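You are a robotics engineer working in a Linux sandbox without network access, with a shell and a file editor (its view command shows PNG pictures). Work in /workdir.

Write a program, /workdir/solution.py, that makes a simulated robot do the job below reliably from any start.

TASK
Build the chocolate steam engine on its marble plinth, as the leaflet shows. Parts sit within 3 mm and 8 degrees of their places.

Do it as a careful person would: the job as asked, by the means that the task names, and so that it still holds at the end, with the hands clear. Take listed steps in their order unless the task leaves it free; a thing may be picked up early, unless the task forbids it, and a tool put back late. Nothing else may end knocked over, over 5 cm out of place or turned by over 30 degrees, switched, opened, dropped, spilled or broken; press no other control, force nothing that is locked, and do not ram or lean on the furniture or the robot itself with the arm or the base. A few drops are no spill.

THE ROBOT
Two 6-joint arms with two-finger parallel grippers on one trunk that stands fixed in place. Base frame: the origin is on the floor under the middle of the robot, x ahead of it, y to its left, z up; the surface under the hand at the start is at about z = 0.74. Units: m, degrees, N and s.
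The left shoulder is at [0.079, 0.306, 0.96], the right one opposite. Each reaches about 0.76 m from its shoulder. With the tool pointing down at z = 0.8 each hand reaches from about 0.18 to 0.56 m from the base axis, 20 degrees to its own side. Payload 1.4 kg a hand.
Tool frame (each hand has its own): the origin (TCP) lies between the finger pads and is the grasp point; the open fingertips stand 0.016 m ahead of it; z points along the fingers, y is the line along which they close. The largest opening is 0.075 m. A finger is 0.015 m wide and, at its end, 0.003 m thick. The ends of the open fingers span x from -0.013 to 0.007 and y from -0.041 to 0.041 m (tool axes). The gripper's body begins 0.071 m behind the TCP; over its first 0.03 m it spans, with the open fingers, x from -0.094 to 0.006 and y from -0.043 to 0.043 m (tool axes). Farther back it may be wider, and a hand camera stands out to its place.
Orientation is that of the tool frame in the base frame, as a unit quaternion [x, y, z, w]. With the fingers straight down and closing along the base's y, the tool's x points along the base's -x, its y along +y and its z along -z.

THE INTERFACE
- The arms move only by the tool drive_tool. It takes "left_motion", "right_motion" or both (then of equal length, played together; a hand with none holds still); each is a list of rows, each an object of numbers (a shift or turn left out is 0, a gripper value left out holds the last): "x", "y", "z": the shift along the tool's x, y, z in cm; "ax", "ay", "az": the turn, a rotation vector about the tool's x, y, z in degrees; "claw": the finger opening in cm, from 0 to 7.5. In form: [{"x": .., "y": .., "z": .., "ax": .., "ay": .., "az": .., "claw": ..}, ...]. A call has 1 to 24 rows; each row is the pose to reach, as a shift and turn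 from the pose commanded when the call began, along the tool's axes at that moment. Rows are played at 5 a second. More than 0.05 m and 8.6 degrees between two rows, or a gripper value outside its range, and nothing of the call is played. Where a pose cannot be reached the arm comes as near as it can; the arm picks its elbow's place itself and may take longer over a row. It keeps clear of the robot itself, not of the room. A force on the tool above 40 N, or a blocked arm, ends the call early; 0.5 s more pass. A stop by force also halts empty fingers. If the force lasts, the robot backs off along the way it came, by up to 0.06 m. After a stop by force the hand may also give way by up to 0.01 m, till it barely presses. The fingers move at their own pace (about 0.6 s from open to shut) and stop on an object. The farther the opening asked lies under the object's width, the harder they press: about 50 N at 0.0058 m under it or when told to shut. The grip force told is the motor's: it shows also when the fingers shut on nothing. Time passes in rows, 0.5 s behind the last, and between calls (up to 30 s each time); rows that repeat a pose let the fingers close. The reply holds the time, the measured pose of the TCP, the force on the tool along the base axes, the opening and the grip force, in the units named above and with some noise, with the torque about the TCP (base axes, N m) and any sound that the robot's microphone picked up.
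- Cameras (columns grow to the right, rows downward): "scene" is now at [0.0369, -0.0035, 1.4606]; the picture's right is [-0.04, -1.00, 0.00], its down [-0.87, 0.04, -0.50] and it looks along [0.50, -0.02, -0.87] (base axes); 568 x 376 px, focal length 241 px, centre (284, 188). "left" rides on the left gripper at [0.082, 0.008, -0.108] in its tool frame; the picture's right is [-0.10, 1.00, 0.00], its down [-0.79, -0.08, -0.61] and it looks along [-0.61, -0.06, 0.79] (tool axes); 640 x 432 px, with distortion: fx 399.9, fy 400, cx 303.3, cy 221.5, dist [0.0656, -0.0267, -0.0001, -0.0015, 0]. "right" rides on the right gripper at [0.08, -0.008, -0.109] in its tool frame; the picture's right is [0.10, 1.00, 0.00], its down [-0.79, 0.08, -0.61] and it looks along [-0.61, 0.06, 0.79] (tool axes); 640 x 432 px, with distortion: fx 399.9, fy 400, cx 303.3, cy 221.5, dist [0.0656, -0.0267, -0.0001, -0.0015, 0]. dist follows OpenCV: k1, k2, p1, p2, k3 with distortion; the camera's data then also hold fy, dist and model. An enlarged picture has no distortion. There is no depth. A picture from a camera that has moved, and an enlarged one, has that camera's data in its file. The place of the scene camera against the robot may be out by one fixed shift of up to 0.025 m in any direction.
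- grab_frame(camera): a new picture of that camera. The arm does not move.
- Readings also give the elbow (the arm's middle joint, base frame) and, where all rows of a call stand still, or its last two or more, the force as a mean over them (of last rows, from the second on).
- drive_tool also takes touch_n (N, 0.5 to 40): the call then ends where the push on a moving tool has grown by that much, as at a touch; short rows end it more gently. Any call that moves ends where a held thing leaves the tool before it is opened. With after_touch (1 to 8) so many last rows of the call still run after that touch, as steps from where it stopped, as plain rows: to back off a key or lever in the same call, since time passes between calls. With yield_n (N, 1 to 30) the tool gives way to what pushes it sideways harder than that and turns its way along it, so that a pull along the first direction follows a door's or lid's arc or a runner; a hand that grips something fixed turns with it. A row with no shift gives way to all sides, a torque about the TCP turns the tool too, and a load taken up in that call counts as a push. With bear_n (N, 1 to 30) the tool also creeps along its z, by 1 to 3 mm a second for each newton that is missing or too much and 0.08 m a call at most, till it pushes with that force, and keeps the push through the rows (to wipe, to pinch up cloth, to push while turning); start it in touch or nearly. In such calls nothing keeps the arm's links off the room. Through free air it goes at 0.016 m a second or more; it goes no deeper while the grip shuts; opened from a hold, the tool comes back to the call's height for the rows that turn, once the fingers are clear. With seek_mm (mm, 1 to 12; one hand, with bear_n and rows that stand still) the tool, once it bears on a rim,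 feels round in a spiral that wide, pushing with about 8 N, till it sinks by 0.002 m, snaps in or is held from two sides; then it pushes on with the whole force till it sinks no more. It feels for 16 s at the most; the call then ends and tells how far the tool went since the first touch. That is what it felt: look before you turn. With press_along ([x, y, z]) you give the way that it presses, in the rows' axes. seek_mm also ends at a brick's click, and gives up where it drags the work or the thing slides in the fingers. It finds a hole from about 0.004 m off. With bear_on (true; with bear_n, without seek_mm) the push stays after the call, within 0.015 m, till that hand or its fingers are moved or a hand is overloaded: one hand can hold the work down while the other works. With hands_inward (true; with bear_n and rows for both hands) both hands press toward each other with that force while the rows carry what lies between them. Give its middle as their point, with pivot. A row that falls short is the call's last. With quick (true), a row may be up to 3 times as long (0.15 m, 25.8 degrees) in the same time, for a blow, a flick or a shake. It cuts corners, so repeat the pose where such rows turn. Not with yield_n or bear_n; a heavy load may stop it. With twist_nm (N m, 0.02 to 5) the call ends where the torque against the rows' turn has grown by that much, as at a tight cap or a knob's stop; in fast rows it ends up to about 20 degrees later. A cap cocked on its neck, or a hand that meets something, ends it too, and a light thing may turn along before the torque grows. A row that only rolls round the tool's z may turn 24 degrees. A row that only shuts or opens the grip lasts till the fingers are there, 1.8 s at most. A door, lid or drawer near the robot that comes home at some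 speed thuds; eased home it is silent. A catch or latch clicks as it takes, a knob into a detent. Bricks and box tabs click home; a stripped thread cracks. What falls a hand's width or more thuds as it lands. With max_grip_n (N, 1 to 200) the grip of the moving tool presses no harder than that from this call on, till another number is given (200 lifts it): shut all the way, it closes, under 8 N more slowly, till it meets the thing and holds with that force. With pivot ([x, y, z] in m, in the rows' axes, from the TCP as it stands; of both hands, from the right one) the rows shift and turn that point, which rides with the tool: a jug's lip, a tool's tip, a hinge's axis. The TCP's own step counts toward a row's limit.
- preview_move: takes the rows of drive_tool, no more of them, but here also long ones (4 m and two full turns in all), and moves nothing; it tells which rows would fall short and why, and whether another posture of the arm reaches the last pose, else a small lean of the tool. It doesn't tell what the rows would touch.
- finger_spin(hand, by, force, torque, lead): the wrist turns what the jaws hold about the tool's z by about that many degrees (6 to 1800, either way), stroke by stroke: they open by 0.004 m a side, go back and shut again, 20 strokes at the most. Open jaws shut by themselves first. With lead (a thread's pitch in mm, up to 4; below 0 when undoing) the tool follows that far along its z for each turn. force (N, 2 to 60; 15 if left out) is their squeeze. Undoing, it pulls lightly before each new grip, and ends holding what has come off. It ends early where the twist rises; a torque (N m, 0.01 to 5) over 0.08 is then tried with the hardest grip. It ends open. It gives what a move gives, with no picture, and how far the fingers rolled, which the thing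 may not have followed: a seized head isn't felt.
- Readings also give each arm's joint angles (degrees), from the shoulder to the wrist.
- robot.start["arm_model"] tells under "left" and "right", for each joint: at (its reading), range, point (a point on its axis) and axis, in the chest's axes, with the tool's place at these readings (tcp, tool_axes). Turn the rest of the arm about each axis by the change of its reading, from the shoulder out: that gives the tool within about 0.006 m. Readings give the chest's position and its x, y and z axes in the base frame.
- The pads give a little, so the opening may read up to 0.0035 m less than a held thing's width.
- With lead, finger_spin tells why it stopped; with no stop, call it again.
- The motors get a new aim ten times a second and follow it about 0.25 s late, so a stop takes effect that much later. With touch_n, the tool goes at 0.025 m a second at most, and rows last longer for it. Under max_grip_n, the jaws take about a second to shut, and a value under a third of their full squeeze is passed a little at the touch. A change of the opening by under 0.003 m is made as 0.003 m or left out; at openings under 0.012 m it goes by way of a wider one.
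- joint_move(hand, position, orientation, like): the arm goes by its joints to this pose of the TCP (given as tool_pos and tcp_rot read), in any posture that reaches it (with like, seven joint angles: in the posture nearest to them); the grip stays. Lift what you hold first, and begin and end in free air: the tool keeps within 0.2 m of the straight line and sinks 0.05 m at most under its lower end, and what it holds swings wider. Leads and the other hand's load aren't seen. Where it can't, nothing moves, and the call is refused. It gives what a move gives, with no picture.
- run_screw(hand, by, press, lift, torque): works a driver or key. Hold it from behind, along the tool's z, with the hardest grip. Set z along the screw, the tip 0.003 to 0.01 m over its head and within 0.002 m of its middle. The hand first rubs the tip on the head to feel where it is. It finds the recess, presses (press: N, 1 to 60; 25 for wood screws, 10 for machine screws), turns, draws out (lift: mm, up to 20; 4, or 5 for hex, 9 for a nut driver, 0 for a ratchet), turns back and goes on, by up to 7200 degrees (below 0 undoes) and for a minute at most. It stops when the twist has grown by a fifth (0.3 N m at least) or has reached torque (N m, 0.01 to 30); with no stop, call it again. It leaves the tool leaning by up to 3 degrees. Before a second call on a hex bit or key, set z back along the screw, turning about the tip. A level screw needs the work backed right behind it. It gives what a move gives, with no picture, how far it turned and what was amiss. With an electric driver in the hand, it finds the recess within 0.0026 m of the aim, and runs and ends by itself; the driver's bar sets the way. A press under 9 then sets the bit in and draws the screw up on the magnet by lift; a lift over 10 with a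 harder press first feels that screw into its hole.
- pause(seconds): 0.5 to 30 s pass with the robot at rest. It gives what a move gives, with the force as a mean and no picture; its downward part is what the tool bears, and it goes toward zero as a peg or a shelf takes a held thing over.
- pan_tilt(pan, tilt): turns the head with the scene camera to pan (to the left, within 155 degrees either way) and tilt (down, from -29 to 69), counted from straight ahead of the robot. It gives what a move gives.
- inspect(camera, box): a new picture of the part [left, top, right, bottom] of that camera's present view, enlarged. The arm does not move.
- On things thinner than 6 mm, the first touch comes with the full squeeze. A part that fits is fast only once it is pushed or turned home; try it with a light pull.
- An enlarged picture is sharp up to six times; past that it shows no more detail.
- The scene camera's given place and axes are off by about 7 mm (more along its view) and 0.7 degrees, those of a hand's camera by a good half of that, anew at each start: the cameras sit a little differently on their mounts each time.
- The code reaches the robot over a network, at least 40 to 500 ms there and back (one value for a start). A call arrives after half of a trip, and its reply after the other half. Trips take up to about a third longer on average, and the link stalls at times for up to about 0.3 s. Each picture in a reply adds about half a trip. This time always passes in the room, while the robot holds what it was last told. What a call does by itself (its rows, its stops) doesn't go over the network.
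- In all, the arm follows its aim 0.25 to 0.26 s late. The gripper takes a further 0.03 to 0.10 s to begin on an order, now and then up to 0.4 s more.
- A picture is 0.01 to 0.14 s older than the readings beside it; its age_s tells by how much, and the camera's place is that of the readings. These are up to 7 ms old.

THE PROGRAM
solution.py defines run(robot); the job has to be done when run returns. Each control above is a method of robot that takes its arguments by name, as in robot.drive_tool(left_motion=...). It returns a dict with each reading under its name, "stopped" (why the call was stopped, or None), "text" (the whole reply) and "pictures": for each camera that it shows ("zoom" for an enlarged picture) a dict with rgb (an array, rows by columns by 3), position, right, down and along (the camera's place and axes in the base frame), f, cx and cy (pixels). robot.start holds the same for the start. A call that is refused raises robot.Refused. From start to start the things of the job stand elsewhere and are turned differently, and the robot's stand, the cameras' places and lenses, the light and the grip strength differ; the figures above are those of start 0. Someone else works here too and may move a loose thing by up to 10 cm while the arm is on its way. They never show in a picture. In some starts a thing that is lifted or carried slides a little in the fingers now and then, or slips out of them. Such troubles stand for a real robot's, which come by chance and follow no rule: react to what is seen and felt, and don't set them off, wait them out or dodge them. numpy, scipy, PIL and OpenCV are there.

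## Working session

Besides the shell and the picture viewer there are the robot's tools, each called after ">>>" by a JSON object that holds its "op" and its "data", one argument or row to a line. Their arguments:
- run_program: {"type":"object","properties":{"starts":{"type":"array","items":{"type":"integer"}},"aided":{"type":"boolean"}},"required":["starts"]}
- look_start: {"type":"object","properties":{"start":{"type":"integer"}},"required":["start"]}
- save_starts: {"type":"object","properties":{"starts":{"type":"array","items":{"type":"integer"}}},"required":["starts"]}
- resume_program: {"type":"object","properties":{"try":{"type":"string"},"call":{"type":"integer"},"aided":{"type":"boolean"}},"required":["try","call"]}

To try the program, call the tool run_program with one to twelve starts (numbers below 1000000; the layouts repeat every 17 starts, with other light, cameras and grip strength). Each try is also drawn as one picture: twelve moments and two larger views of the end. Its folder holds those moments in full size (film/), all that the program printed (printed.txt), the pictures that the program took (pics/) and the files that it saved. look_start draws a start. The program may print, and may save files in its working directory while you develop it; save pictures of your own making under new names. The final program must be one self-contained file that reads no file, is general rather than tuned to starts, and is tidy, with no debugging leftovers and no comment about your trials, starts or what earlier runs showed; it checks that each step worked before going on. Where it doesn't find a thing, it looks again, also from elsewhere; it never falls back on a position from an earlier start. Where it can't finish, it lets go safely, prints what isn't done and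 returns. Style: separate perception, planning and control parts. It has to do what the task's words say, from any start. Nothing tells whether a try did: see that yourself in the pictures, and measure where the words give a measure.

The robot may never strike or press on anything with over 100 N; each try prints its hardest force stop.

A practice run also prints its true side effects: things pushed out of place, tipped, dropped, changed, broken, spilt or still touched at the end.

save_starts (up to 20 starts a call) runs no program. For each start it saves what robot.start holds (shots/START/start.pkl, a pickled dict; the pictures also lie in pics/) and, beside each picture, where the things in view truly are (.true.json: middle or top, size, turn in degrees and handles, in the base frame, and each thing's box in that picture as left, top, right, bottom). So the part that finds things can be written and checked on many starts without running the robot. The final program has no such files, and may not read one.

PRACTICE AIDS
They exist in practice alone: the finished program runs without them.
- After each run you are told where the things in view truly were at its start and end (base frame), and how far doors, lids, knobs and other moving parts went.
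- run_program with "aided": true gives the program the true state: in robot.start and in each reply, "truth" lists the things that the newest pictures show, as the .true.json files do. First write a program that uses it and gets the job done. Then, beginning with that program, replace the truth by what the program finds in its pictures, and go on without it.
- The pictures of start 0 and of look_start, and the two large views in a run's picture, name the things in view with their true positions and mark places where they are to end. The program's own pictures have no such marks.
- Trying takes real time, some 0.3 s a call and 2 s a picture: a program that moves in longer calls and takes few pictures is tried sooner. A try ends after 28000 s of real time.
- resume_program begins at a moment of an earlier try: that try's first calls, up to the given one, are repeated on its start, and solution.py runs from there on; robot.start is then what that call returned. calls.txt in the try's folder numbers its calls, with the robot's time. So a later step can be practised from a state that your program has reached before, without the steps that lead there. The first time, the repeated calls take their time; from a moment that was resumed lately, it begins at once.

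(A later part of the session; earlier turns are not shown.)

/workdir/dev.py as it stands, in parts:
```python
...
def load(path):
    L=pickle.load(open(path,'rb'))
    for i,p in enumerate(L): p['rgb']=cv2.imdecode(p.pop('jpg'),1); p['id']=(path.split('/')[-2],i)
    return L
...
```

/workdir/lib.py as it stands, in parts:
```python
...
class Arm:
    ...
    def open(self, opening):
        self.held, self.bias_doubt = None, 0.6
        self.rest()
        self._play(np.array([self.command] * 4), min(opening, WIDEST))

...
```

```bash
cd /workdir && cat tmp/grip.py; cat exp/dbg.py; cat exp/resume.py; cat exp/few.py; cat tmp/resume.txt
```

```text
import numpy as np, collections
def run(robot):
    def go(mm,n=1,**k): return robot.drive_tool(left_motion=[dict(claw=mm/10)]*n,**k)
    g=lambda r:r['left_finger_gap']*1e3
    out=[]
    for i in range(DUMMY): go(36,2,max_grip_n=200); go(FROM,2,max_grip_n=200)
    for i in range(N):
        r0=go(FROM,2,max_grip_n=200); r=go(TARGET(g(r0)),ROWS,max_grip_n=LIM); r2=robot.pause(seconds=0.5)
        out.append((round(g(r0),1),round(g(r2),1),r2['left_grasp_force'],round(r['t']-r0['t'],1)))
        if g(r2)<STOP: break
    print(len(out),' '.join('%s>%s/%s(%s)'%o for o in out[:14]),'...',' '.join('%s>%s/%s(%s)'%o for o in out[14:][-6:]))
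    c=collections.defaultdict(list)
    for a,b,f,t in out: c[(a,b)].append(f)
    print(*[f'{a}>{b}:{len(f)}x{min(f)}-{max(f)}' for (a,b),f in sorted(c.items())])
    go(30,2,max_grip_n=200)
# ---- development add-on: logging and overlays
import time, pickle, traceback
_T0=time.process_time(); _LOG=open('log.txt','w'); _REC=open('looks.pkl','wb'); _N=[0]; _B=[None]; _CALLS=[0]
np.set_printoptions(precision=1,suppress=True,linewidth=200)
_U=np.r_[[1e3]*3,[1/DEG]*3]
def log(*a):
    print(f'[{_CALLS[0]:4d}]',*[' '.join(str(x).split()).replace('[ ','[').replace(' ]',']') for x in a],file=_LOG,flush=True)
def dump_things(things): return [(t.kind.name,t.pose,SEATS.index(t.seat) if t.seat else None,t.spread) for t in things]
def dump_held(a): return a.held and (a.held.kind.name,a.held.pose,a.held_gap)
def dump_state(b): return dict(things=dump_things(b.scene.things),arms={s:(a.model.state.copy(),a.model.covariance.copy(),a.model.mount,a.model.last_q,a.tint,a.q,a.gap,dump_held(a)) for s,a in b.arms.items()},head=b.watcher.head.camera and b.watcher.head.camera.pose,failures=list(b.failures),active=b.active and b.active.side)
def wrap(cls,name):
    def deco(f):
        old=getattr(cls,name); setattr(cls,name,lambda *a,**k:f(old,*a,**k))
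    return deco
def record(view,**k):
    _N[0]+=1; cv2.imwrite(f'look{_N[0]:03d}.jpg',np.clip(view.raw+.5,0,255).astype(np.uint8)[...,::-1],[cv2.IMWRITE_JPEG_QUALITY,96,cv2.IMWRITE_JPEG_SAMPLING_FACTOR,cv2.IMWRITE_JPEG_SAMPLING_FACTOR_444])
    pickle.dump(dict(n=_N[0],f=view.f,centre=view.middle+.5,tint=view.table_colour[:2],prior=view.prior,camera=view.camera.pose,things=dump_things(_B[0].scene.things),**k),_REC); _REC.flush()
@wrap(View,'__init__')
def _(old,self,rgb,*a): old(self,rgb,*a); self.raw=rgb; self.prior=(self.camera.pose,self.camera.spread)
@wrap(Builder,'__init__')
def _(old,self,robot): old(self,robot); _B[0]=self
@wrap(Rig,'call')
def _(old,self,control,**k):
    _CALLS[0]+=1; g0={s:self.readings[s+'_finger_gap'] for s in SIDES}; r=old(self,control,**k)
    for s in SIDES:
        if _B[0] and _B[0].arms[s].held and abs(self.readings[s+'_finger_gap']-g0[s])>.35*MM: log('GAPCHANGE',control,round(g0[s]*1e3,1),round(self.readings[s+'_finger_gap']*1e3,1),self.readings[s+'_grasp_force'])
    if r.get('stopped') or 'as far as' in r.get('text',''): log('STOP',r.get('stopped'),[l for l in r['text'].split('\n') if 'as far' in l])
    for l in r.get('text','').split('\n'):
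        if 'sound' in l.lower() or 'heard' in l.lower(): log('SOUND',l)
    return r
@wrap(Trouble,'__init__')
def _(old,self,*a): old(self,*a); a and log('TROUBLE',*a)
_lh=locate_held; _lb=locate_body; _H=[None]
def locate_body(*a,**k): r=_lb(*a,**k); _H[0]=(round(r[0],2),r[1]); return r
@wrap(Watcher,'look')
def _(old,self,arm,*a,**k):
    before=arm.tool; g=dump_held(arm); T=dump_things(self.scene.things); view,fit=old(self,arm,*a,**k)
    record(view,before=T,held0=g,held=dump_held(arm),gap=arm.gap,mount=arm.model.mount,side=arm.side,q=arm.q)
    d=pose_step(inv(before)@arm.tool)*_U
    s=' '.join(f'{t.kind.name[:4]}:{fit.support(t)[0]:.2f}/{fit.support(t)[1]}' for t in fit.edges if fit.support(t)[1]>25 and fit.support(t)[0]<.55) if fit else 'NO FIT'
    h=f'held {_H[0][0]:.2f}/{_H[0][1]} {pose_step(arm.held.pose@inv(g[1]))*_U}' if arm.held and g else ''
    log(f' look{_N[0]} d={np.linalg.norm(d[:3]):.1f}mm {np.linalg.norm(d[3:]):.1f}deg sup {fit.overall_support(fit.edges)[0] if fit else 0:.2f}',s,h); return view,fit
@wrap(Head,'view')
def _(old,self): v=old(self); self.last=v; return v
@wrap(Watcher,'survey')
def _(old,self,*a):
    old(self,*a); record(self.head.last); log(f'SURVEY{_N[0]} missing',[k.name for k in self.scene.missing(FIXTURES+PARTS)])
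@wrap(Watcher,'measure_hand')
def _(old,self,arm): r=old(self,arm); log('mount',r,pose_step(inv(nominal_mount(arm.side))@arm.model.mount)*_U); return r
def _F(a): return np.array(a._read("ft_force")).round()
@wrap(Arm,'settle')
def _(old,self,goal,across,up,point=PAD,*a,**k):
    n=_CALLS[0]; m0=self.miss(goal,point); r=old(self,goal,across,up,point,*a,**k); m=self.miss(goal,point)
    if _CALLS[0]>n: log(f'settle {r} n={_CALLS[0]-n} to {m[0]*1e3} {m[1]/DEG:.1f}')
    return r
@wrap(Arm,'travel')
def _(old,self,goal,*a,**k):
    old(self,goal,*a,**k); m=self.miss(self.model.tool(goal)); log(f'travel {self.side[0]} q={(goal/DEG).round().astype(int)} miss {m[0]*1e3} {m[1]/DEG:.1f}')
def tstr(T):
    ax=T[:3,2]; return f'({T[0,3]*1e3:.0f},{T[1,3]*1e3:.0f},{T[2,3]*1e3:.0f}) {np.arccos(np.clip(abs(ax[2]),0,1))/DEG:.0f}{"v" if ax[2]<0 else "^"} yaw{np.arctan2(T[1,0],T[0,0])/DEG:.0f}'
@wrap(TransferPlanner,'plan')
def _(old,self,in_hand=None):
    t0=time.process_time(); p=old(self,in_hand)
    log(f'PLAN {self.kind.name} {"in hand" if in_hand else tstr(self.thing.pose)} ->',p and f'{p.side[0]} cost {p.cost:.1f}/{p.taking_cost:.0f} w{p.grasp.width*1e3:.0f} {"seat%d"%SEATS.index(p.seat) if p.seat else "table"} {tstr(p.goal@p.grasp.tool)}'+('' if in_hand else f' from {tstr(p.taking(self.thing))}'),f'{time.process_time()-t0:.0f}s'); return p
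@wrap(Arm,'close')
def _(old,self,f): T=self.tool; old(self,f); log(f'CLOSE gap {self.gap*1e3:.1f} F {self._read("grasp_force")} moved {pose_step(inv(T)@self.tool)[:3]*1e3}')
@wrap(Arm,'line')
def _(old,self,goal,*a,**k):
    old(self,goal,*a,**k); m=self.miss(goal); log(f'line miss {m[0]*1e3} {m[1]/DEG:.1f} F={_F(self)}')
@wrap(Arm,'bear')
def _(old,self,load):
    T=self.tool; old(self,load)
    if load<0 or pose_gap(T,self.tool)[0]>1*MM: log(f'PRESS {load} went {(self.tool-T)[:3,3]*1e3} F={_F(self)}')
@wrap(Scene,'relocate_engine')
def _(old,self,v): r=old(self,v); log(f'ENGINE moved {r*1e3:.1f}'); return r
@wrap(Scene,'forget_unseen')
def _(old,self,v): T=list(self.things); old(self,v); log('FORGOT',[t.kind.name for t in T if t not in self.things])
@wrap(Watcher,'identify')
def _(old,self,arm,t):
    T=t.pose; n=_N[0]; old(self,arm,t); o,a=t.kind.misfit(t.pose,T); log(f'identified {t.kind.name} {o*1e3} {a/DEG:.1f} views {_N[0]-n}')
@wrap(Builder,'lower')
def _(old,self,arm,goal,entry):
    r=old(self,arm,goal,entry); o,a=arm.held.kind.misfit(arm.tool@arm.held.pose,goal()); log(f'LOWERED {r} {self.scene.first(PLINTH).pose[:3,:3].T@o*1e3} {a/DEG:.1f}'); return r
_js=judge_seating
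def judge_seating(view,scene,t,seat):
    r=_js(view,scene,t,seat); place=scene.seat_pose(seat)
    if r[0]<1: log('  verdict',t.kind.name,r[0],_H[0],r[1] is not None and _B[0].scene.first(PLINTH).pose[:3,:3].T@t.kind.misfit(r[1],place)[0]*1e3,r[1] is not None and round(t.kind.misfit(r[1],place)[1]/DEG))
    return r
@wrap(Builder,'straighten')
def _(old,self,t):
    P=self.scene.first(PLINTH).pose[:3,:3].T; log('STRAIGHTEN',t.kind.name,P@self.scene.drift(t)*1e3,round(self.scene.aside(t)*1e3,1)); old(self,t); log('STRAIGHTENED',t.kind.name,P@self.scene.drift(t)*1e3,round(self.scene.aside(t)*1e3,1))
@wrap(TransferPlanner,'plan_slide')
def _(old,self,*a): p=old(self,*a); log('SLIDE',self.kind.name,p and f'{p.side} cost {p.cost:.1f} w{p.grasp.width*1e3:.0f} {tstr(p.taking(self.thing))}'); return p
@wrap(Watcher,'sits')
def _(old,self,arm,t,seat,*a):
    try: return old(self,arm,t,seat,*a)
    finally: o,a=t.kind.misfit(t.pose,self.scene.seat_pose(seat)); log(f'SEATED {t.seat is not None} {t.kind.name} {self.scene.first(PLINTH).pose[:3,:3].T@o*1e3} {a/DEG:.1f}')
@wrap(Watcher,'inspect_engine')
def _(old,self,arm): log('INSPECT'); old(self,arm)
@wrap(Builder,'advance')
def _(old,self):
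    pickle.dump(dump_state(self),open(f'state{_CALLS[0]:04d}.pkl','wb')); old(self)
_bs=better_site
def better_site(scene,models):
    t0=time.process_time(); p=_bs(scene,models); P=scene.first(PLINTH).pose
    log('SITE',p and f'{p.side} cost {p.cost:.1f} w{p.grasp.width*1e3:.0f} {(p.goal-P)[:2,3]*1e3} {pose_step(inv(P)@p.goal)[5]/DEG:.0f}',f'{time.process_time()-t0:.0f}s'); return p
_ds=dragging_stroke
def dragging_stroke(model,thing,others):
    r=_ds(model,thing,others); log('STROKE',thing.kind.name,tstr(thing.pose),f'r {np.linalg.norm((thing.centre-ARM_BASE[model.side]-model.state[model.SHIFT])[:2])*1e3:.0f}',r and f'{tstr(r[0])} tip {(apply(r[0],FINGERTIP)-thing.centre)*1e3} q {model.joints(r[0])[0]/DEG} pull {r[1]*1e3}'); return r
_wd=way_down
def way_down(tool,balls,obstacles,lowest):
    r=_wd(tool,balls,obstacles,lowest)
    if r[1]>lowest+7*MM: log('NARROW',r[0]*1e3,round(r[1]*1e3),round(lowest*1e3))
    return r
@wrap(Watcher,'look_at_engine')
def _(old,self,arm,f):
    r=old(self,arm,f)
    if r[1]<100: log('  engine edges',r[1])
    return r
_run=run
def run(robot):
    try: _run(robot)
    except BaseException: traceback.print_exc(); log('CRASH',traceback.format_exc())
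    sc=_B[0].scene; log('DRIFTS',*[f'{t.kind.name[:3]} {sc.aside(t)*1e3:.1f}' for t in filter(None,map(sc.occupant,SEATS))])
    log('END open',[s.kind.name for s in SEATS if not _B[0].scene.occupant(s)],f'cpu {time.process_time()-_T0:.0f}')
def _guard(old,self,*a):
    try: return old(self,*a)
    except Trouble: raise
    except Exception: log('CRASH',traceback.format_exc()); raise
wrap(Builder,'advance')(_guard); wrap(Builder,'recover')(_guard)
@wrap(Scene,'fence')
def _(old,self,v): old(self,v); log('FENCE',[np.abs(b.corners[:,1]).min().round(2) for b in self.bounds[1:]])
@wrap(TransferPlanner,'plan_shift')
def _(old,self,*a): p=old(self,*a); log('SLIDE',self.kind.name,p and f'{p.side} cost {p.cost:.1f} w{p.grasp.width*1e3:.0f}+{p.grasp.spare*1e3:.0f} {tstr(p.taking(self.thing))}'); return p
@wrap(Arm,'open')
def _(old,self,o): T=self.tool; old(self,o); log(f'OPEN {o*1e3:.1f} gap {self.gap*1e3:.1f} moved {(self.tool-T)[:3,3]*1e3}')
@wrap(Arm,'close')
def _(old,self,f): f<5 and log(f'FROM gap {self.gap*1e3:.1f}'); old(self,f)
@wrap(Watcher,'look_into')
def _(old,self,arm,seat): r=old(self,arm,seat); log('LOOKINTO',seat.kind.name,r); return r
# ---- comparison with the truth, in aided runs only (never fed back)
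_KEY={'plinth':'plinth','wheelset':'wheelset','footplate':'footplate','boiler':'boiler','funnel':'funnel','steam dome':'steam dome','sand dome':'sand dome','cab':'chocolate cab','roof':'roof','bunker':'bunker','truffle':'truffle','lamp':'lamp'}
def _truth():
    t=_B[0].watcher.head.rig.readings.get('truth'); return (t['things'] if isinstance(t,dict) else t) or []
def _true(kind,near): 
    c=[t for t in _truth() if _KEY[kind.name] in t['name']]; return min(c,key=lambda t:np.linalg.norm(np.array(t['centre'])-near),default=None)
def true_offset(seat,believed):
    sc=_B[0].scene; car=sc.first(seat.carrier); a=_true(car.kind,car.centre)
    if not a: return ''
    off=np.array(a['centre'])-car.centre; want=apply(sc.seat_pose(seat),seat.kind.shape.centre); b=_true(seat.kind,believed+off)
    if not b: return ''
    R=sc.first(PLINTH).pose[:3,:3].T
    return f"TRUE {seat.kind.name} {R@(np.array(b['centre'])-off-want)*1e3} t{b['tilt']} believed {R@(believed-want)*1e3}"
_SEAT=[None]
@wrap(Builder,'fit')
def _(old,self,arm,seat,g): _SEAT[0]=seat; return old(self,arm,seat,g)
@wrap(Builder,'lower')
def _(old,self,arm,goal,entry):
    r=old(self,arm,goal,entry)
    if _truth(): log('HELD',true_offset(_SEAT[0],apply(arm.tool,arm.held.centre)))
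    return r
@wrap(Watcher,'sits')
def _(old,self,arm,t,seat,*a):
    r=old(self,arm,t,seat,*a)
    if _truth(): log('LEFT',true_offset(seat,t.centre))
    return r
# ---- development add-on: go on from a saved state
Rig.frame_size=lambda self,c: np.array((568,376) if c=='scene' else (640,432))
_K={k.name:k for k in FIXTURES+PARTS}
@wrap(Builder,'__init__')
def _(old,self,robot):
    robot.start=dict(robot.pause(seconds=0.5)); old(self,robot)
    S=min((pickle.load(open(p,'rb')) for p in open('/workdir/tmp/resume.txt').read().split()),key=lambda S:sum(np.abs(S['arms'][k][5]-self.arms[k].q).sum() for k in SIDES))
    self.scene.things=[Thing(T,_K[n].shape,sp,_K[n],None if s is None else SEATS[s]) for n,T,s,sp in S['things']]
    for side,(state,cov,mount,last_q,tint,q,gap,held) in S['arms'].items():
        a=self.arms[side]; m=a.model; m.state,m.covariance,m.mount,m.last_q,m.mount_measured,a.tint,a.bias_doubt=state,cov,mount,last_q,True,tint,0.9
        a.command_known=False; a.regain_command()
        if held: a.hold(Held(held[1],_K[held[0]].shape,kind=_K[held[0]],anchor=held[1],width=max(held[2]+MM,20*MM*(held[0]=='truffle'))))
    self.failures,self.active,self.uncalibrated,self.sited=S['failures'],self.arms.get(S['active']),[],True
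    if self.active: self.origin=self.active.tool@self.active.held.pose if self.active.held else None
    Watcher.measure_hand=lambda *a:True
    rec=Builder.recover; first=[1]
    Builder.recover=lambda s,t: first.pop() if first else rec(s,t)
    self.inspected=not self.scene.missing(self.watcher.not_in_hand())
MOST_TROUBLES = 12
/workdir/runs/046_start55/state1069.pkl
/workdir/runs/046_start38/state1097.pkl
```

```bash
cd /workdir && cat src/56_scene.py
```

```text
# ======================================================================================
# Perception: keeping track of the things and of the arms' true poses
# ======================================================================================

NEAR_REACHES = 4 * MM, 2 * MM, 1.2 * MM
PLACE_MM, PLACE_DEG = 2.6, 7
SEATED_SPREAD = spread_of((0.5 * MM, 0.5 * MM, 0.3 * MM), (0.3 * DEG, 0.3 * DEG, 0.7 * DEG))
SEATED_TURN = np.array([0.5, 0.5, 2.5]) * DEG


def levelled(T, z):
    return pose(turn_between(T[:3, 2], Z) @ T[:3, :3], [T[0, 3], T[1, 3], z])


def without_each(items, others):
    """The items, less one for each of the others."""
    items = list(items)
    for other in others:
        if other in items:
            items.remove(other)
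    return items


class Scene:
    """The things known to lie on the table or to sit on the engine, and the bounds of the room that the arms have."""

    def __init__(self):
        self.things, self.bounds = [], [TRUNK]

    @property
    def obstacles(self):
        return self.things + self.bounds

    @property
    def boards(self):
        return [t for t in self.things if t.kind is BOARD]

    def first(self, kind):
        return next((t for t in self.things if t.kind is kind), None)

    def loose(self, kind=None):
        return [t for t in self.things if t.kind in PARTS and t.seat is None and kind in (None, t.kind)]

    def occupant(self, seat):
        return next((t for t in self.things if t.seat is seat), None)

    def engine(self):
        return [self.first(PLINTH)] + [t for t in self.things if t.seat]

    def without(self, thing):
        return [t for t in self.things if t is not thing]

    def missing(self, kinds):
        return without_each(kinds, [thing.kind for thing in self.things])

    def seat_pose(self, seat):
        return self.first(seat.carrier).pose @ shift(np.array(seat.place) * MM)

    def true_place(self, seat):
        """Where a seat would be if no part under it had used any of its play."""
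        carrier = self.first(seat.carrier)
        under = carrier.kind.nearest_twin(self.true_place(carrier.seat), carrier.pose) if carrier.seat else carrier.pose
        return under @ shift(np.array(seat.place) * MM)

    def best_place(self, seat):
        """A seat's pose, shifted half way to its true place as far as it has play to spare."""
        T, spare = self.seat_pose(seat), np.subtract(seat.play, CLOSE_PLAY) * MM
        return T @ shift(np.clip((inv(T) @ self.true_place(seat))[:3, 3] / 2, -spare, spare))

    def drift(self, thing):
        """The level shift by which a seated part is aside from its true place."""
        return (thing.pose - self.true_place(thing.seat))[:3, 3] * (1, 1, 0)

    def aside(self, thing):
        """How far a seated part is aside from its place, on the plinth or on its own carrier, whichever is more."""
        return max(np.linalg.norm(self.drift(thing)), np.linalg.norm((thing.pose - self.seat_pose(thing.seat))[:2, 3]))

    def reseat(self):
        """Keep the seated parts level in their seats, and within the play that these leave them."""
        for thing in filter(None, map(self.occupant, SEATS)):
            T, play = self.seat_pose(thing.seat), np.array(thing.seat.play) * MM
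            R = thing.kind.nearest_twin(T, thing.pose)[:3, :3]
            turn = np.clip(rotvec(thing.pose[:3, :3] @ R.T), -SEATED_TURN, SEATED_TURN)
            thing.pose = pose(rot(turn) @ R, apply(T, np.clip((inv(T) @ thing.pose)[:3, 3], -play, play)))

    def ground(self):
        """Keep the round parts that stand on the table at its height: they are too small for their size to tell it."""
        for thing in self.loose():
            height = thing.pose[2, 3] - floor_height(thing.pose[:3, 3], self.boards)
            if thing.shape.spin_axis is not None and thing.pose[2, 2] > 0.98 and abs(height) < 3.5 * MM:
                thing.pose = shift(-height * Z) @ thing.pose

    def is_covered(self, thing):
        """Whether a part of a later step sits on this seated one."""
        return any(t.seat and (t.seat.carrier is thing.kind or (thing.kind, t.kind) == (WHEELSET, FOOTPLATE))
                   for t in self.things)

    def open_seats(self):
        """The empty seats of the first step that isn't done."""
        return next(filter(None, ([seat for seat in step if not self.occupant(seat)] for step in STEPS)), [])

    def add(self, thing):
        """Take a thing in. The plinth is what all else is measured from, so it has next to no spread."""
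        across = (0.25 if thing.kind is PLINTH else 2) * MM
        thing.spread = resting_spread(thing, across, across / thing.shape.radius, tilt=2 * DEG)
        self.things.append(thing)

    def search(self, view, kinds, aloft=False, propped=False, doubt=0.0):
        """Add those of the missing things that the view shows."""
        for kind in self.missing(kinds):
            thing = Finder(view, kind, self.things, not aloft, aloft, propped).find(doubt=doubt)
            if thing:
                self.add(thing)

    def search_engine(self, view):
        """Add those missing parts that the view shows on the engine: on the guides of their seats, or anywhere."""
        for seat in self.open_seats():
            if seat.kind in self.missing(PARTS):
                perched = Body(moved(self.seat_pose(seat), (seat.entry - 3) * MM * Z), seat.kind.shape)
                finder = Finder(view, seat.kind, self.things, aloft=True, level=perched.corners[:, 2].min())
                if thing := finder.find(spots=[view.project(perched.centre)]):
                    self.add(thing)
        self.search(view, PARTS, aloft=True)

    def fence(self, view):
        """Put walls along both ends of the table, as anything may stand beyond them."""
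        across = view.at_height(8 * np.argwhere(table_outline(view, 8))[:, ::-1] + 4, TABLE_Z)[:, 1] / MM
        beyond = [mirrored(s, np.max(s * across, initial=550) + 30, 3000) for s in BOTH]
        self.bounds = [TRUNK] + [Body(np.eye(4), Shape([block((0, 1000), y, (0, 1600), GREY)])) for y in beyond]

    def relocate_engine(self, view):
        """Follow the plinth, and what sits on it, if it has been moved; tells how far that was."""
        engine, plinth = self.engine(), self.first(PLINTH)
        kind = Kind("engine", merged_shape(engine), ONCE, [-Z], [], enough_support=0.45)
        finder = Finder(view, kind, self.boards, True)
        found = finder.find(rival=Thing(plinth.pose, kind.shape, kind=kind))
        distance = np.linalg.norm(found.corners - apply(plinth.pose, kind.shape.corners), axis=1).max() if found else 0
        if distance < 2.5 * MM:
            return 0.0
        change = found.pose @ inv(plinth.pose)
        for thing in engine:
            thing.pose = change @ thing.pose
        return distance

    def forget_unseen(self, view):
        """Drop the things on the table that the view doesn't show where they are believed to be."""
        for thing in [t for t in self.things if t not in self.engine() and not is_aloft(t)]:
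            twin = thing.at(thing.pose, resting_spread(thing, 2 * MM, 3 * DEG))
            if locate_body(view, twin, self.without(thing), [twin.pose], 4 * MM)[0] < thing.kind.enough_support:
                self.things.remove(thing)

    def level(self, view):
        """Correct the camera's height and tilt till the fixtures, as it sees them, lie flat on the table."""
        self.things = [t for t in self.things if t.kind is not LEAFLET]
        guesses = [(t, t.pose) for t in self.things]
        for thing in self.things:
            thing.pose = levelled(thing.pose, TABLE_Z)
            thing.spread = resting_spread(thing, 50 * MM, 10 * DEG)
        Fit(view, self.things, self.things, [view.camera] + self.things, guesses)
        fixtures, self.things = self.things, []
        for thing in fixtures:
            self.add(thing)
        self.search(view, FIXTURES)


def locate_camera(view, things, doubtful=None):
    """Fit a hand camera, and within their spreads the things it shows, but for a doubtful one; gives the fit."""
    shown = [t for t in things if view.may_show(t)]
    marks = [t for t in shown if t.kind is not LEAFLET and t is not doubtful]
    if not marks:
        return None
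    centre = min((t.centre for t in marks), key=lambda c: np.linalg.norm(view.project(c) - view.middle))
    distance = max(view.local(centre)[2], 0.1)
    sd = np.sqrt(np.diag(view.camera.spread))
    window = 6 * MM + 3 * np.hypot(sd[:2], distance * sd[4:2:-1]).max()
    reaches = np.geomspace(np.clip(0.3 * window, 4 * MM, 10 * MM), 1.2 * MM, 4 if window > 25 * MM else 3)
    rated = []
    for change in (inv(colour_shift(view, marks, distance, window)), np.eye(4)):
        fit = Fit(view, shown, marks, [view.camera] + marks, [(view.camera, change @ view.camera.pose)], reaches)
        rated.append((fit.overall_support(marks)[0], fit))
        fit.undo(fit.slots)
        if rated[-1][0] > 0.82:
            break
    fit = max(rated, key=lambda entry: entry[0])[1]
    fit.redo()
    return fit


def locate_body(view, body, others, guesses, window=10 * MM):
    """Fit one body, from the best of these poses or, if there is a window, of places that far beside them.

    Gives the share of its edges that the picture confirms, and their number.
    """
    prior, shown = body.pose, [t for t in others if t is not body and view.may_show(t)] + [body]
    results = []
    for guess, slide in itertools.product(guesses, (False, True) if window else (False,)):
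        if slide:
            guess = colour_shift(view, [Body(guess, body.shape)], view.local(body.centre)[2], window) @ guess
        fit = Fit(view, shown, [body], [body], [(body, guess)], NEAR_REACHES[0 if window else 1:])
        share, count = fit.support(body)
        results.append((share - 0.03 * len(results) ** 0.5 - fit.strain() / 200, share, count, body.pose))
        body.pose = prior
        if results[-1][0] > 0.8 or (count < FEW_EDGES and len(results) == 1):
            break
    _, share, count, body.pose = max(results, key=lambda result: result[0])
    return share, count


def triangulate(views, thing, others):
    """Refine a part's pose from several views together, where no floor under it tells how far off it is."""
    for _ in range(3):
        thing.spread = spread_seen_from(shift(-thing.shape.centre), spread_of(3 * MM, 15 * DEG))
        for view in views:
            shown = [t for t in others if view.may_show(t)] + [thing]
            thing.spread = 4 * Fit(view, shown, [thing], [thing], reaches=NEAR_REACHES).spread(thing)
    thing.spread = spread_seen_from(shift(-thing.shape.centre), spread_of(0.7 * MM, 2 * DEG))


def borne_out(view, thing, others):
    """How well another picture bears out a guess at a part's pose, as a factor of about 1 at best."""
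    twin = thing.at(thing.pose, level_spread(thing.pose, 2 * MM, 1.5 * MM, 3 * DEG, 5 * DEG))
    fit = Fit(view, [t for t in others if view.may_show(t)] + [twin], [twin], [twin], reaches=NEAR_REACHES, strict=True)
    return max(credit(fit, twin), 0.3) if fit.support(twin)[1] >= FEW_EDGES else 0.7


def seems_absent(view, thing, others, share):
    """Whether neither the colours nor the edges, of which that share was found, bear a thing out."""
    return share + presence(view, thing, others) < 0.7


def judge_seating(view, scene, thing, seat):
    """How surely a picture shows a part in its seat (up to 1) or not there (below 0), and its pose if it shows that."""
    place, others = thing.kind.nearest_twin(scene.seat_pose(seat), thing.pose), scene.without(thing)
    home = thing.at(place, level_spread(place, 1.2 * MM, 0.3 * MM, 0.7 * DEG, 1.5 * DEG))
    share, count = locate_body(view, home, others, [place], 0)
    if count < FEW_EDGES:
        return 0.0, None
    if share < 0.85:
        astray = thing.at(place, level_spread(place, 3 * MM, 4 * MM, 6 * DEG, 6 * DEG))
        better = locate_body(view, astray, others, [moved(place, height * MM * Z) for height in (0, 4, 9)])[0]
        if better > max(share + 0.15, 0.6):
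            home, share = astray, better
    if seems_absent(view, home, others, share):
        return -0.5, None
    if share < 0.55:
        return 0.1, None
    if way_up_is_right(view, home, others) < 0:
        return -0.5, home.pose @ OVERTURNED
    offset, angle = thing.kind.misfit(home.pose, place)
    aside = np.linalg.norm(offset[:2]) / max(PLACE_MM, max(seat.play) + 1)
    if np.hypot(aside, max(offset[2], 0) / PLACE_MM) > MM or angle > max(PLACE_DEG * DEG, 3 * MM / thing.shape.radius):
        return -0.5, home.pose
    return min((share - 0.5) / 0.35, count / (2 * FEW_EDGES), 1), home.pose


@dataclass(eq=False)
class Held(Thing):
    """A part in the hand, given in the tool frame.

    anchor is the pose in which it was last found to have settled; width is what it measures there unsqueezed.
    """
    anchor: np.ndarray = None
    width: float = 0.0
    measured: bool = False


def locate_held(view, held, mount, others):
    """Fit the part in the hand, which mostly stays as it was taken but may slide down or swing between the pads."""
    tool, to_part = view.camera.pose @ inv(mount), shift(-PAD) @ held.anchor
    swing = 2 * DEG if held.shape.spin_axis is not None else 5 * DEG
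    steady = spread_of(0.5 * MM, 1 * DEG)
    loose = spread_of((0.9 * MM, 0.6 * MM, 0.9 * MM), (1.5 * DEG, swing, 1.5 * DEG))
    loose[:3, :3] += np.outer(*[2.5 * MM * tool[2, :3] * (1, 0, 1)] * 2)
    stays, slid = [held.at(tool @ held.anchor, spread_seen_from(to_part, spread)) for spread in (steady, loose)]
    view.riders, riders = view.riders[:-1], view.riders
    share, count = locate_body(view, stays, others, [stays.pose], 0)
    if count >= FEW_EDGES:
        if share > 0.55:
            held.pose = inv(tool) @ stays.pose
        if share < 0.85 or not held.measured or pose_gap(held.pose, held.anchor)[0] > 1.2 * MM:
            swings = shift(PAD) @ pose(rot(np.array([0, -12, 12, -25, 25])[:, None] * DEG * Y)) @ shift(-PAD)
            better, count = locate_body(view, slid, others, tool @ swings @ held.anchor)
            for slip in (10 * MM, 20 * MM, 30 * MM):
                if max(share, better) < 0.6:
                    far = held.at(tool @ moved(held.anchor, -slip * unit(tool[2, :3] * (1, 0, 1))), 4 * slid.spread)
                    result = locate_body(view, far, others, tool @ swings @ inv(tool) @ far.pose)
                    if result[0] > 0.7 and result[1] >= 2 * FEW_EDGES:
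                        (better, count), slid = result, far
            moves = not held.measured or pose_gap(tool @ held.anchor, slid.pose)[0] > 1.5 * MM
            if count >= FEW_EDGES and better > max(0.55, share + (-0.03 if moves else 0.1)):
                held.pose = held.anchor = inv(tool) @ slid.pose
                held.measured = True
    view.riders = riders


def measure_mount(view, gap):
    """The hand camera's pose in the tool frame, from where it sees the open fingers; None if it doesn't."""
    tips, roots = [Body(np.eye(4), shape) for shape in finger_shapes(gap)]
    camera = view.camera
    camera.spread = spread_of((3 * MM, 3 * MM, 5 * MM), 0.3 * DEG)
    guess = inv(colour_shift(view, [tips], 0.13, 12 * MM)) @ camera.pose
    fit = Fit(view, [tips, roots], [tips], [camera], [(camera, guess)], np.geomspace(6 * MM, 1.2 * MM, 4))
    return camera.pose if fit.support(tips)[0] > 0.7 else None


class ArmModel:
    """Learns from the hand camera how the tool's true pose differs from the one the joint readings give.

    Its state: joint offsets, the joints' sag under load, shift and tilt of the arm's base, and a
    remainder at the tool that fades as the arm moves on.
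    """
    OFFSETS, SAG, SHIFT, TILT, REST = np.split(np.arange(21), [6, 10, 13, 15])
    DOUBT = np.r_[[2 * DEG] * 6, np.array([3, 3, 8, 8]) * DEG, 15 * MM, 15 * MM, 3 * MM, [0.3 * DEG] * 2,
                  [1.5 * MM] * 3, [0.3 * DEG] * 3]

    def __init__(self, side):
        self.side, self.mount, self.mount_measured = side, nominal_mount(side), False
        self.state, self.covariance = np.zeros(21), np.diag(self.DOUBT ** 2)
        self.last_q = np.zeros(6)

    def _fading(self, q):
        return np.exp(-np.linalg.norm(q - self.last_q, axis=-1, keepdims=True) / 0.8)

    def _tool(self, q, state):
        points, T = arm_chain(self.side, q)
        across = np.stack([-np.sin(q[..., 0]), np.cos(q[..., 0]), 0 * q[..., 0]], -1)
        axes = np.stack([across] * 3 + [unit(np.cross(points[..., 3, :] - points[..., 2, :], across))], -2)
        levers = np.sum(np.cross(T[..., None, :3, 3] - points, -Z) * axes, -1)
        bent = q + state[self.OFFSETS]
        bent[..., 1:5] += levers * state[self.SAG]
        base = ARM_BASE[self.side]
        moved = pose(rot([*state[self.TILT], 0]), base + state[self.SHIFT]) @ shift(-base)
        return moved @ forward(self.side, bent) @ step_pose(state[self.REST] * self._fading(q))

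    def tool(self, q):
        """The true tool poses at these joint readings."""
        return self._tool(q, self.state)

    def joints(self, T, rounds=2):
        """The joint readings at which the tool truly has these poses, and the room left to their limits."""
        q, room = inverse(self.side, T)
        for _ in range(rounds):
            q, room = inverse(self.side, T @ inv(self.tool(q)) @ forward(self.side, q))
        return q, room

    def camera(self, q):
        """Take note that the arm has moved to q; gives its camera, with the spread of what is known of it."""
        keep = np.ones(21)
        keep[self.REST] = min(self._fading(q)[0], 0.98)
        self.state[self.REST] *= self._fading(q)
        self.covariance = self.covariance * np.outer(keep, keep) + np.diag((1 - keep ** 2) * self.DOUBT ** 2)
        self.last_q = q
        expected = self.tool(q) @ self.mount
        nudged = np.array([self._tool(q, self.state + nudge) @ self.mount for nudge in 1e-4 * np.eye(21)])
        self.slopes = pose_step(inv(expected) @ nudged).T / 1e-4
        return Body(expected, None, self.slopes @ self.covariance @ self.slopes.T)

    def shake(self, doubt):
        """Allow for the scene having shifted against the arm by about that much."""
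        self.covariance[self.SHIFT[:2], self.SHIFT[:2]] += doubt ** 2

    def nearest_joints(self, T, point):
        """Joint readings within the limits that put a point of the tool where T has it, turned as alike as can be."""
        def miss(q):
            tool = self.tool(q)
            return np.r_[(apply(tool, point) - apply(T, point)) / MM, pose_step(inv(T) @ tool)[3:] / (2 * DEG)]

        q = self.joints(T)[0]
        low, high = joint_limits(1.5 * DEG)
        if (q > low).all() and (q < high).all():
            return q
        return least_squares(miss, within_limits(q, 2 * DEG), bounds=(low, high), x_scale=DEG, max_nfev=12).x

    def learn(self, camera, spread):
        """Take in where a picture showed that camera to be."""
        gain = self.covariance @ self.slopes.T @ np.linalg.inv(camera.spread)
        self.covariance -= gain @ (camera.spread - spread) @ gain.T
        for _ in range(3):
            self.state += gain @ pose_step(inv(self.tool(self.last_q) @ self.mount) @ camera.pose)
```

```bash
cd /workdir && grep -n "grip_n\|TRUFFLE\|class Kind" -A0 src/*.py; sed -n 1,80p src/40_catalogue.py; ls runs | tail -30; for d in $(ls -d runs/05[0-6]*); do echo "== $d"; head -c 1500 $d/printed.txt; done
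```

```text
src/40_catalogue.py:92:class Kind:
--
src/40_catalogue.py:102:    grip_n: float = 10
--
src/40_catalogue.py:154:def round_kind(name, profiles, material, downs, pinches, slants=(), grip_n=8, size_doubt=SIZE_DOUBT):
--
src/40_catalogue.py:161:    return Kind(name, shape, turns_about(Z, 24), downs, pinches, grip_n, perches=perches)
--
src/40_catalogue.py:196:TRUFFLE = round_kind("truffle", [[(0, 8.3), (2, 9.9), (15.5, 9.9), (21, 7.6), (22.7, 5.5), (24, 2.4)]], DARK, [-Z, X],
src/40_catalogue.py:197:                     [(12, 20, 0), (16, 20, 0.3)], (113, 141, 180), grip_n=1, size_doubt=0.6 * MM)
--
src/40_catalogue.py:227:         [Seat(TRUFFLE, BUNKER, (0, 12.3 * s, 13), 11, (3, 6, 9, 12, 15), (3, 1.2, 0.3), steep=0.8) for s in BOTH],
--
src/70_control.py:195:        self._follow(way, (30 if self.held else 40) * MM, opening, **({"max_grip_n": FULL_GRIP_N} if opening else {}))
--
src/70_control.py:264:        self._play(np.array([self.command] * 2), 0, max_grip_n=force)
--
src/80_task.py:291:            arm.close(PLINTH.grip_n)
--
src/80_task.py:399:        arm.close(thing.kind.grip_n)


# ======================================================================================
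# Catalogue: the parts, where the leaflet puts them, and the hand
# (lengths in mm; x runs from the engine's front to its rear, z is up)
# ======================================================================================

TABLE_Z = 0.74
BOTH = (-1, 1)


def peg(x, foot, top, radius):
    return turned([(foot, radius), (top - 1.6, radius), (top, radius - 1.6)], CREAM, (x, 0, 0), n=16)


def mirrored(side, a, b):
    return sorted((side * a, side * b))


def walls(length, width, thickness, heights, material, middle=0.0):
    x, y = length / 2, width / 2
    ends = [block(np.add(middle, mirrored(s, x - thickness, x)), (-y, y), heights, material) for s in BOTH]
    return ends + [block(span(middle, length), mirrored(s, y - thickness, y), heights, material) for s in BOTH]


def plinth_shape():
    pieces = [block(span(0, 250), span(0, 109.8), (0, 17.8), WHITE),
              block((108.8, 118.1), span(0, 59.3), (26, 40), RED)]
    pieces += [block(span(30.17 * (k - 3.5), 11.4), span(0, 80), (17.8, 20.8), MILK) for k in range(8)]
    pieces += [block(span(0, 236.2), span(22.6 * s, 7.4), (20.8, 24.9), DARK) for s in BOTH]
    for x in (slot + 8.4 * s for slot in AXLES for s in BOTH):
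        outline = [(17.8, x - 3.15), (43.2, x - 3.15), (46.9, x), (43.2, x + 3.15), (17.8, x + 3.15)]
        pieces.append(prism(outline, span(0, 34.5), 1, DARK))
    for x in PILLARS:
        pieces += [block(span(x, 15.7), span(0, 27.7), (17.8, 61), DARK), peg(x, 61, 69, 4.3)]
    return Shape(pieces)


def wheelset_shape():
    pieces = [turned([(-18.8, 4.3), (18.8, 4.3)], DARK, axis=1, n=16)]
    for s in BOTH:
        pieces += [turned([(18.8 * s, 17), (25.2 * s, 17)], RED, axis=1, n=32),
                   turned([(25.2 * s, 4.9), (25.6 * s, 4.9)], GOLD, axis=1, n=12)]
    return Shape(pieces, Y)


def footplate_shape():
    pads = [((-67.7, -40.5), span(0, 22.3)), ((-20.4, 6.8), span(0, 22.3)), ((26.4, 37), (8, 19.65)),
            ((37, 59.4), span(0, 39.3)), ((71, 95.1), span(0, 45.3))]
    pieces = [block((-98.8, 101), span(0, 54), (0, 8.9), DARK), block((-101.1, -98.8), span(0, 54), (0, 8.9), RED),
              peg(-89.6, 8.9, 18, 3.7)]
    return Shape(pieces + [block(x, y, (8.9, 15.1), CREAM, bevel=1.5) for x, y in pads])


def boiler_shape():
    axis = dict(at=(0, 0, 26.3), axis=0, n=32)
    pieces = [turned([(-46, 19.7), (-44.8, 20.95), (44.8, 20.95), (46, 19.7)], MILK, **axis),
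              turned([(-46.9, 16.9), (-45, 16.9)], DARK, **axis), *walls(83.5, 30.8, 3.5, (0, 11.5), MILK, -0.55)]
    pieces += [turned([(x - 1.55, 21.25), (x + 1.55, 21.25)], GOLD, **axis) for x in (-18, 12.2, 41.3)]
    for x in BOILER_PEGS:
        pieces += [turned([(40, 9.5), (48, 9.5)], MILK, (x, 0, 0), n=16), peg(x, 48, 57, 3.7)]
    return Shape(pieces)


def cab_shape():
    pieces = walls(42.2, 48.2, 3.75, (0, 29.9), RED) + walls(42.2, 48.2, 3.75, (47.3, 56), RED)
    for s, t in itertools.product(BOTH, BOTH):
        pieces += [block(mirrored(s, 17.35, 21.1), mirrored(t, 14.4, 24.1), (29.9, 47.3), RED),
                   block(mirrored(s, 12.4, 21.1), mirrored(t, 20.35, 24.1), (29.9, 47.3), RED)]
    return Shape(pieces)


def bunker_shape():
    return Shape(walls(32.1, 53.1, 3.25, (0, 24), MILK) + [block(span(0, 31), span(0, 52), (7, 13), MILK),
                                                             block(span(0, 31), span(0, 2.4), (13, 19.4), MILK)])


def roof_shape():
    arch = [(-27, 5.8), (27, 5.8), (27, 11), (15.3, 15.8), (0, 17.9), (-15.3, 15.8), (-27, 11)]
    return Shape([prism(arch, span(0, 48), 0, CREAM), block(span(0, 33), span(0, 38.8), (0, 5.8), CREAM)])
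042_start61
042_start73
043_start57
044_start73
045_start38
046_start38
046_start55
046_start57
046_start62
046_start63
046_start64
046_start71
046_start90
047_start55
048_start102
048_start103
048_start104
048_start105
048_start106
048_start107
048_start108
048_start109
049_start105
050_start105
051_start105
052_start105
053_start105
054_start105
055_start105
056_start105
== runs/050_start105
30.0/0.0
20.5 25.0/0.0 20.9/0.0 20.9/0.1 | 20 24.0/0.2 19.9/0.0 19.9/0.0 | 19.75 24.0/0.1 19.9/0.1 19.9/0.0 | 19.5 24.0/0.0 19.9/0.0 19.9/0.1 | 19.25 22.8/0.1 19.2/1.5 19.2/1.1 | 19 23.0/0.1 19.2/0.4 19.2/0.5 | 18.75 22.1/0.1 17.8/6.6 17.8/6.9 | 18.5 22.8/0.1 18.2/0.1 18.2/0.0 | 18.25 22.3/0.0 18.2/0.0 18.2/0.1 | 
20.5 24.2/0.1 20.4/0.1 20.4/0.1 | 20 24.2/0.1 20.4/0.0 20.4/0.1 | 19.75 23.3/0.1 19.2/0.0 19.2/0.1 | 19.5 23.3/0.0 19.2/0.0 19.2/0.0 | 19.25 23.3/0.0 19.2/0.1 19.2/0.1 | 19 23.3/0.0 19.2/0.0 19.2/0.0 | 18.75 22.3/0.0 18.2/0.1 18.2/0.1 | 18.5 22.3/0.1 18.2/0.1 18.2/0.0 | 18.25 22.3/0.0 18.2/0.0 18.2/0.2 | 
30.2/0.1 18.2/0.0 | 30.2/0.0 18.2/0.1 | 30.2/0.0 18.2/0.1 | 30.2/0.0 18.2/0.1 | 30.2/0.1 18.2/0.1 | 30.2/0.1 18.2/0.1 | 
20 24.2/0.1 20.4/0.0 | 19.5 23.3/0.1 19.2/0.1 | 19 23.3/0.0 19.2/0.2 | 18.5 22.3/0.0 18.2/0.1 | == runs/051_start105
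30.00/0.0
21 26.90/0.0 20.90/0.0 20.90/0.1 | 20 25.90/0.2 19.90/0.0 19.90/0.0 | 19 25.00/0.1 19.20/0.8 19.20/1.0 | 19 25.20/0.0 19.20/0.6 19.20/1.1 | 19 25.20/0.1 18.70/0.0 18.70/0.0 | 20 25.70/0.1 19.70/0.0 19.70/0.0 | 19 24.70/0.1 18.70/0.0 18.70/0.1 | t: 1521.1
left_tool_pos: [0.3902, 0.0044, 0.7711]
left_tcp_rot: [0.958, 0.286, 0.003, 0.017]
left_ft_force: [-0.4, -1.0, 0.7]
left_mean force: [-0.1, 0.16, -0.24]
left_wrist_torque: [0.01, -0.01, 0.02]
left_finger_gap: 0.0187
left_grasp_force: 0.0
left_joint angles: [47.2, 46.2, 0.0, 89.0, 42.9, 89.5, -99.6]
left_elbow: [0.2031, 0.1449, 1.1431]
right_tool_pos: [0.2119, -0.4186, 1.1513]
right_tcp_rot: [0.307, 0.887, -0.114, 0.325]
right_ft_force: [-0.7, 0.5, -0.6]
right_mean force: [0.19, 0.45, -0.06]
right_wrist_torque: [-0.01, -0.03, -0.02]
right_finger_gap: 0.0252
right_grasp_force: 0.1
right_joint angles: [-37.7, -29.9, 0.0, 90.0, 79.6, 90.4, 0.3]
right_elbow: [-0.0281, -0.2321, 1.1889]
left joints allow a turn about the tool's z of: [10.0, -220.0]
chest position: [0.0002, 0.0001, 0.96]
chest axes: [[1.0, 0.0, 0.0], [0.0, 1.0, 0.0], [0.0, 0.0, 1.0]]
head pan, tilt: [0.0, 56.0]
== runs/052_start105
== runs/053_start105
200 25 6 2 [(6.0, 40)] from [(25.0, 40)]
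200 25 6 1 [(6.0, 40)] from [(25.0, 40)]
200 22 3 1 [(3.1, 40)] from [(22.1, 40)]
200 22 3.35 2 [(3.1, 40)] from [(22.1, 40)]
1 21 3 1 [(3.1, 7), (4.1, 33)] from [(21.1, 39), (22.1, 1)]
1 21 2 1 [(0.9, 2), (1.0, 3), (1.2, 2), (2.8, 1), (3.1, 8), (3.2, 1), (3.8, 2), (3.9, 1), (4.0, 1), (4.1, 16), (4.3, 3)] from [(20.4, 3), (20.6, 7), (20.9, 6), (21.1, 13), (21.4, 10), (22.1, 1)]
1 21 2.5 2 [(2.9, 10), (3.8, 30)] from [(21.1, 40)]
1 24 5 1 [(5.8, 1), (6.0, 7), (6.9, 12), (7.0, 14), (7.2, 6)] from [(23.5, 6), (23.8, 3), (24.0, 11), (24.2, 7), (24.5, 13)]
1 24 6 1 [(5.7, 1), (6.0, 10), (6.9, 21), (7.2, 8)] from [(24.2, 30), (24.5, 10)]
1 30 12 1 [(11.7, 1), (12.0, 13), (12.9, 4), (13.0, 15), (13.2, 7)] from [(29.5, 8), (29.8, 16), (30.5, 16)]
1 30 11 1 [(11.8, 1), (12.0, 9), (12.9, 8), (13.0, 20), (13.2, 2)] from [(29.5, 2), (29.8, 4), (30.0, 21), (30.2, 10), (30.5, 3)]
1 30 11 2 [(11.8, 1), (12.0, 10), (12.9, 4), (13.0, 6), (13.2, 19)] from [(29.5, 7), (29.8, 6), (30.0, 14), (30.2, 5), (30.5, 8)]
== runs/054_start105
1 30.0>14.9/5.2(2.6) ... 
30.0>14.9:1x5.2-5.2
== runs/055_start105
9 30.0>18.5/2.8(2.3) 30.5>18.2/3.9(2.1) 30.2>18.0/4.3(2.2) 30.0>18.7/3.1(1.9) 30.7>19.0/1.4(2.1) 30.0>18.0/5.1(2.1) 30.0>18.5/2.4(2.1) 30.5>19.0/2.1(2.1) 30.0>16.1/4.6(2.6) ... 
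30.0>16.1:1x4.6-4.6 30.0>18.0:1x5.1-5.1 30.0>18.5:2x2.4-2.8 30.0>18.7:1x3.1-3.1 30.2>18.0:1x4.3-4.3 30.5>18.2:1x3.9-3.9 30.5>19.0:1x2.1-2.1 30.7>19.0:1x1.4-1.4
== runs/056_start105
150 30.0>18.0/5.3(1.7) 31.0>18.5/2.4(1.7) 30.5>19.0/1.8(1.7) 31.0>18.5/2.8(1.7) 30.5>18.2/3.2(1.8) 30.2>18.0/4.7(2.0) 30.0>18.0/4.5(1.9) 31.0>19.2/0.8(1.8) 30.2>18.0/4.6(1.9) 31.2>18.7/3.1(1.7) 30.7>19.0/1.4(1.9) 31.0>18.5/2.9(2.0) 30.5>18.2/3.3(1.9) 30.2>18.0/4.7(2.0) ... 30.2>18.0/4.2(1.9) 31.2>19.2/0.4(1.7) 30.2>18.0/4.3(1.9) 31.2>18.5/2.5(1.7) 30.5>18.7/1.3(1.9) 30.7>18.5/2.6(1.8)
30.0>18.0:12x4.4-5.3 30.0>18.7:8x2.1-2.7 30.2>18.0:34x3.2-5.2 30.2>18.2:6x4.0-4.6 30.2>18.7:9x1.9-2.7 30.5>18.2:9x3.2-4.6 30.5>18.7:1x1.3-1.3 30.5>19.0:1x1.8-1.8 30.7>18.2:24x2.9-4.2 30.7>18.5:6x2.6-3.5 30.7>19.0:6x1.3-1.9 31.0>18.5:5x2.4-3.7 31.0>18.7:6x2.5-3.0 31.0>19.2:2x0.8-0.8 31.2>18.5:1x2.5-2.5 31.2>18.7:12x2.2-3.3 31.2>19.2:8x0.2-0.9
```

```bash
cd /workdir && grep -h "STOP" runs/*/log.txt | sed 's/^\[ *[0-9]*\] //' | cut -c1-90 | sed 's/[0-9.]\+/N/g' | sort | uniq -c | sort -rn | head; echo; grep -B2 "has slipped" runs/0[34]*/log.txt | grep -v "^--" | cut -c1-150 | awk '{print}' | grep -v look | tail -60; python3 - <<'E'
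import json,glob,collections
c=collections.Counter()
for f in glob.glob('shots/*/pics/*scene.true.json')+glob.glob('shots/*/*scene.true.json'):
    t=json.load(open(f)); t=t['things'] if isinstance(t,dict) else t
    for x in t:
        if 'truffle' in x['name']: c[tuple(x['size'])]+=1
print(c)
E
```

```text
     16 STOP stopped in row N (left hand): the held thing left the tool; the commanded pose is now
      7 STOP stopped in row N (left hand): the force on the tool passed its limit at N N (the rea
      6 STOP stopped in row N (right hand): the held thing left the tool; the commanded pose is no
      5 STOP stopped in row N (left hand): the held thing left the tool; the commanded pose is no
      5 STOP stopped in row N (left hand): the force on the tool changed by as much as was asked; 
      5 STOP None ['right hand out of reach, approached as far as the arm can: row N (row N: joint
      5 STOP None ['left hand out of reach, approached as far as the arm can: row N (row N: joint 
      3 STOP stopped in row N (right hand): the force on the tool changed by as much as was asked;
      3 STOP stopped in row N (right hand): the arm was blocked; the commanded pose is now the mea
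      1 STOP stopped in row N (right hand): the held thing left the tool; the commanded pose is n

runs/030_start32/log.txt-[ 690] CLOSE gap 17.1 F 7.1 moved [-1.5 -0.1 -1.1]
runs/030_start32/log.txt-[ 691] STOP stopped in row 7 (right hand): the held thing left the tool; the commanded pose is now the measured one []
runs/030_start32/log.txt:[ 691] TROUBLE the sand dome has slipped out of the fingers
runs/042_start73/log.txt-[ 234] STOP stopped in row 8 (left hand): the held thing left the tool; the commanded pose is now the measured one []
runs/042_start73/log.txt:[ 234] TROUBLE the footplate has slipped out of the fingers
runs/046_start38/log.txt-[ 363] CLOSE gap 26.0 F 23.9 moved [0.5 -0.4 1.3]
runs/046_start38/log.txt-[ 364] STOP stopped in row 6 (left hand): the held thing left the tool; the commanded pose is now the measured one []
runs/046_start38/log.txt:[ 364] TROUBLE the footplate has slipped out of the fingers
runs/046_start38/log.txt-[ 447] STOP stopped in row 7 (left hand): the held thing left the tool; the commanded pose is now the measured one []
runs/046_start38/log.txt-[ 447] SOUND heard: thud
runs/046_start38/log.txt:[ 447] TROUBLE the boiler has slipped out of the fingers
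runs/046_start64/log.txt-[ 638] STOP stopped in row 14 (left hand): the held thing left the tool; the commanded pose is now the measured one []
runs/046_start64/log.txt-[ 638] SOUND heard: thud
runs/046_start64/log.txt:[ 638] TROUBLE the steam dome has slipped out of the fingers
runs/046_start71/log.txt-[ 117] STOP stopped in row 17 (left hand): the held thing left the tool; the commanded pose is now the measured one []
runs/046_start71/log.txt-[ 117] SOUND heard: thud
runs/046_start71/log.txt:[ 117] TROUBLE the wheelset has slipped out of the fingers
runs/048_start104/log.txt-[ 670] STOP stopped in row 8 (left hand): the held thing left the tool; the commanded pose is now the measured one []
runs/048_start104/log.txt-[ 670] SOUND heard: thud
runs/048_start104/log.txt:[ 670] TROUBLE the steam dome has slipped out of the fingers
runs/048_start104/log.txt-[ 961] GAPCHANGE drive_tool 18.9 0.3 0.0
runs/048_start104/log.txt-[ 961] STOP stopped in row 7 (right hand): the held thing left the tool; the commanded pose is now the measured one []
runs/048_start104/log.txt:[ 961] TROUBLE the truffle has slipped out of the fingers
runs/048_start104/log.txt-[ 987] CLOSE gap 20.6 F 0.8 moved [-1.1 0. 0.4]
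runs/048_start104/log.txt-[ 988] GAPCHANGE drive_tool 20.6 15.0 5.8
runs/048_start104/log.txt:[ 988] TROUBLE the truffle has slipped out of the fingers
runs/048_start105/log.txt-[ 245] GAPCHANGE drive_tool 53.0 10.3 0.1
runs/048_start105/log.txt-[ 245] STOP stopped in row 7 (left hand): the held thing left the tool; the commanded pose is now the measured one []
runs/048_start105/log.txt:[ 245] TROUBLE the footplate has slipped out of the fingers
runs/048_start107/log.txt-[ 921] GAPCHANGE drive_tool 46.9 23.5 0.2
runs/048_start107/log.txt-[ 921] STOP stopped in row 7 (right hand): the held thing left the tool; the commanded pose is now the measured one []
runs/048_start107/log.txt:[ 921] TROUBLE the roof has slipped out of the fingers
runs/048_start109/log.txt-[ 231] GAPCHANGE drive_tool 50.3 19.4 0.0
runs/048_start109/log.txt-[ 231] STOP stopped in row 11 (left hand): the held thing left the tool; the commanded pose is now the measured one []
runs/048_start109/log.txt:[ 231] TROUBLE the wheelset has slipped out of the fingers
runs/048_start109/log.txt-[ 366] STOP stopped in row 17 (left hand): the held thing left the tool; the commanded pose is now the measured one []
runs/048_start109/log.txt-[ 366] SOUND heard: thud, thud
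runs/048_start109/log.txt:[ 366] TROUBLE the boiler has slipped out of the fingers
Counter({(0.02, 0.02, 0.024): 41})
```

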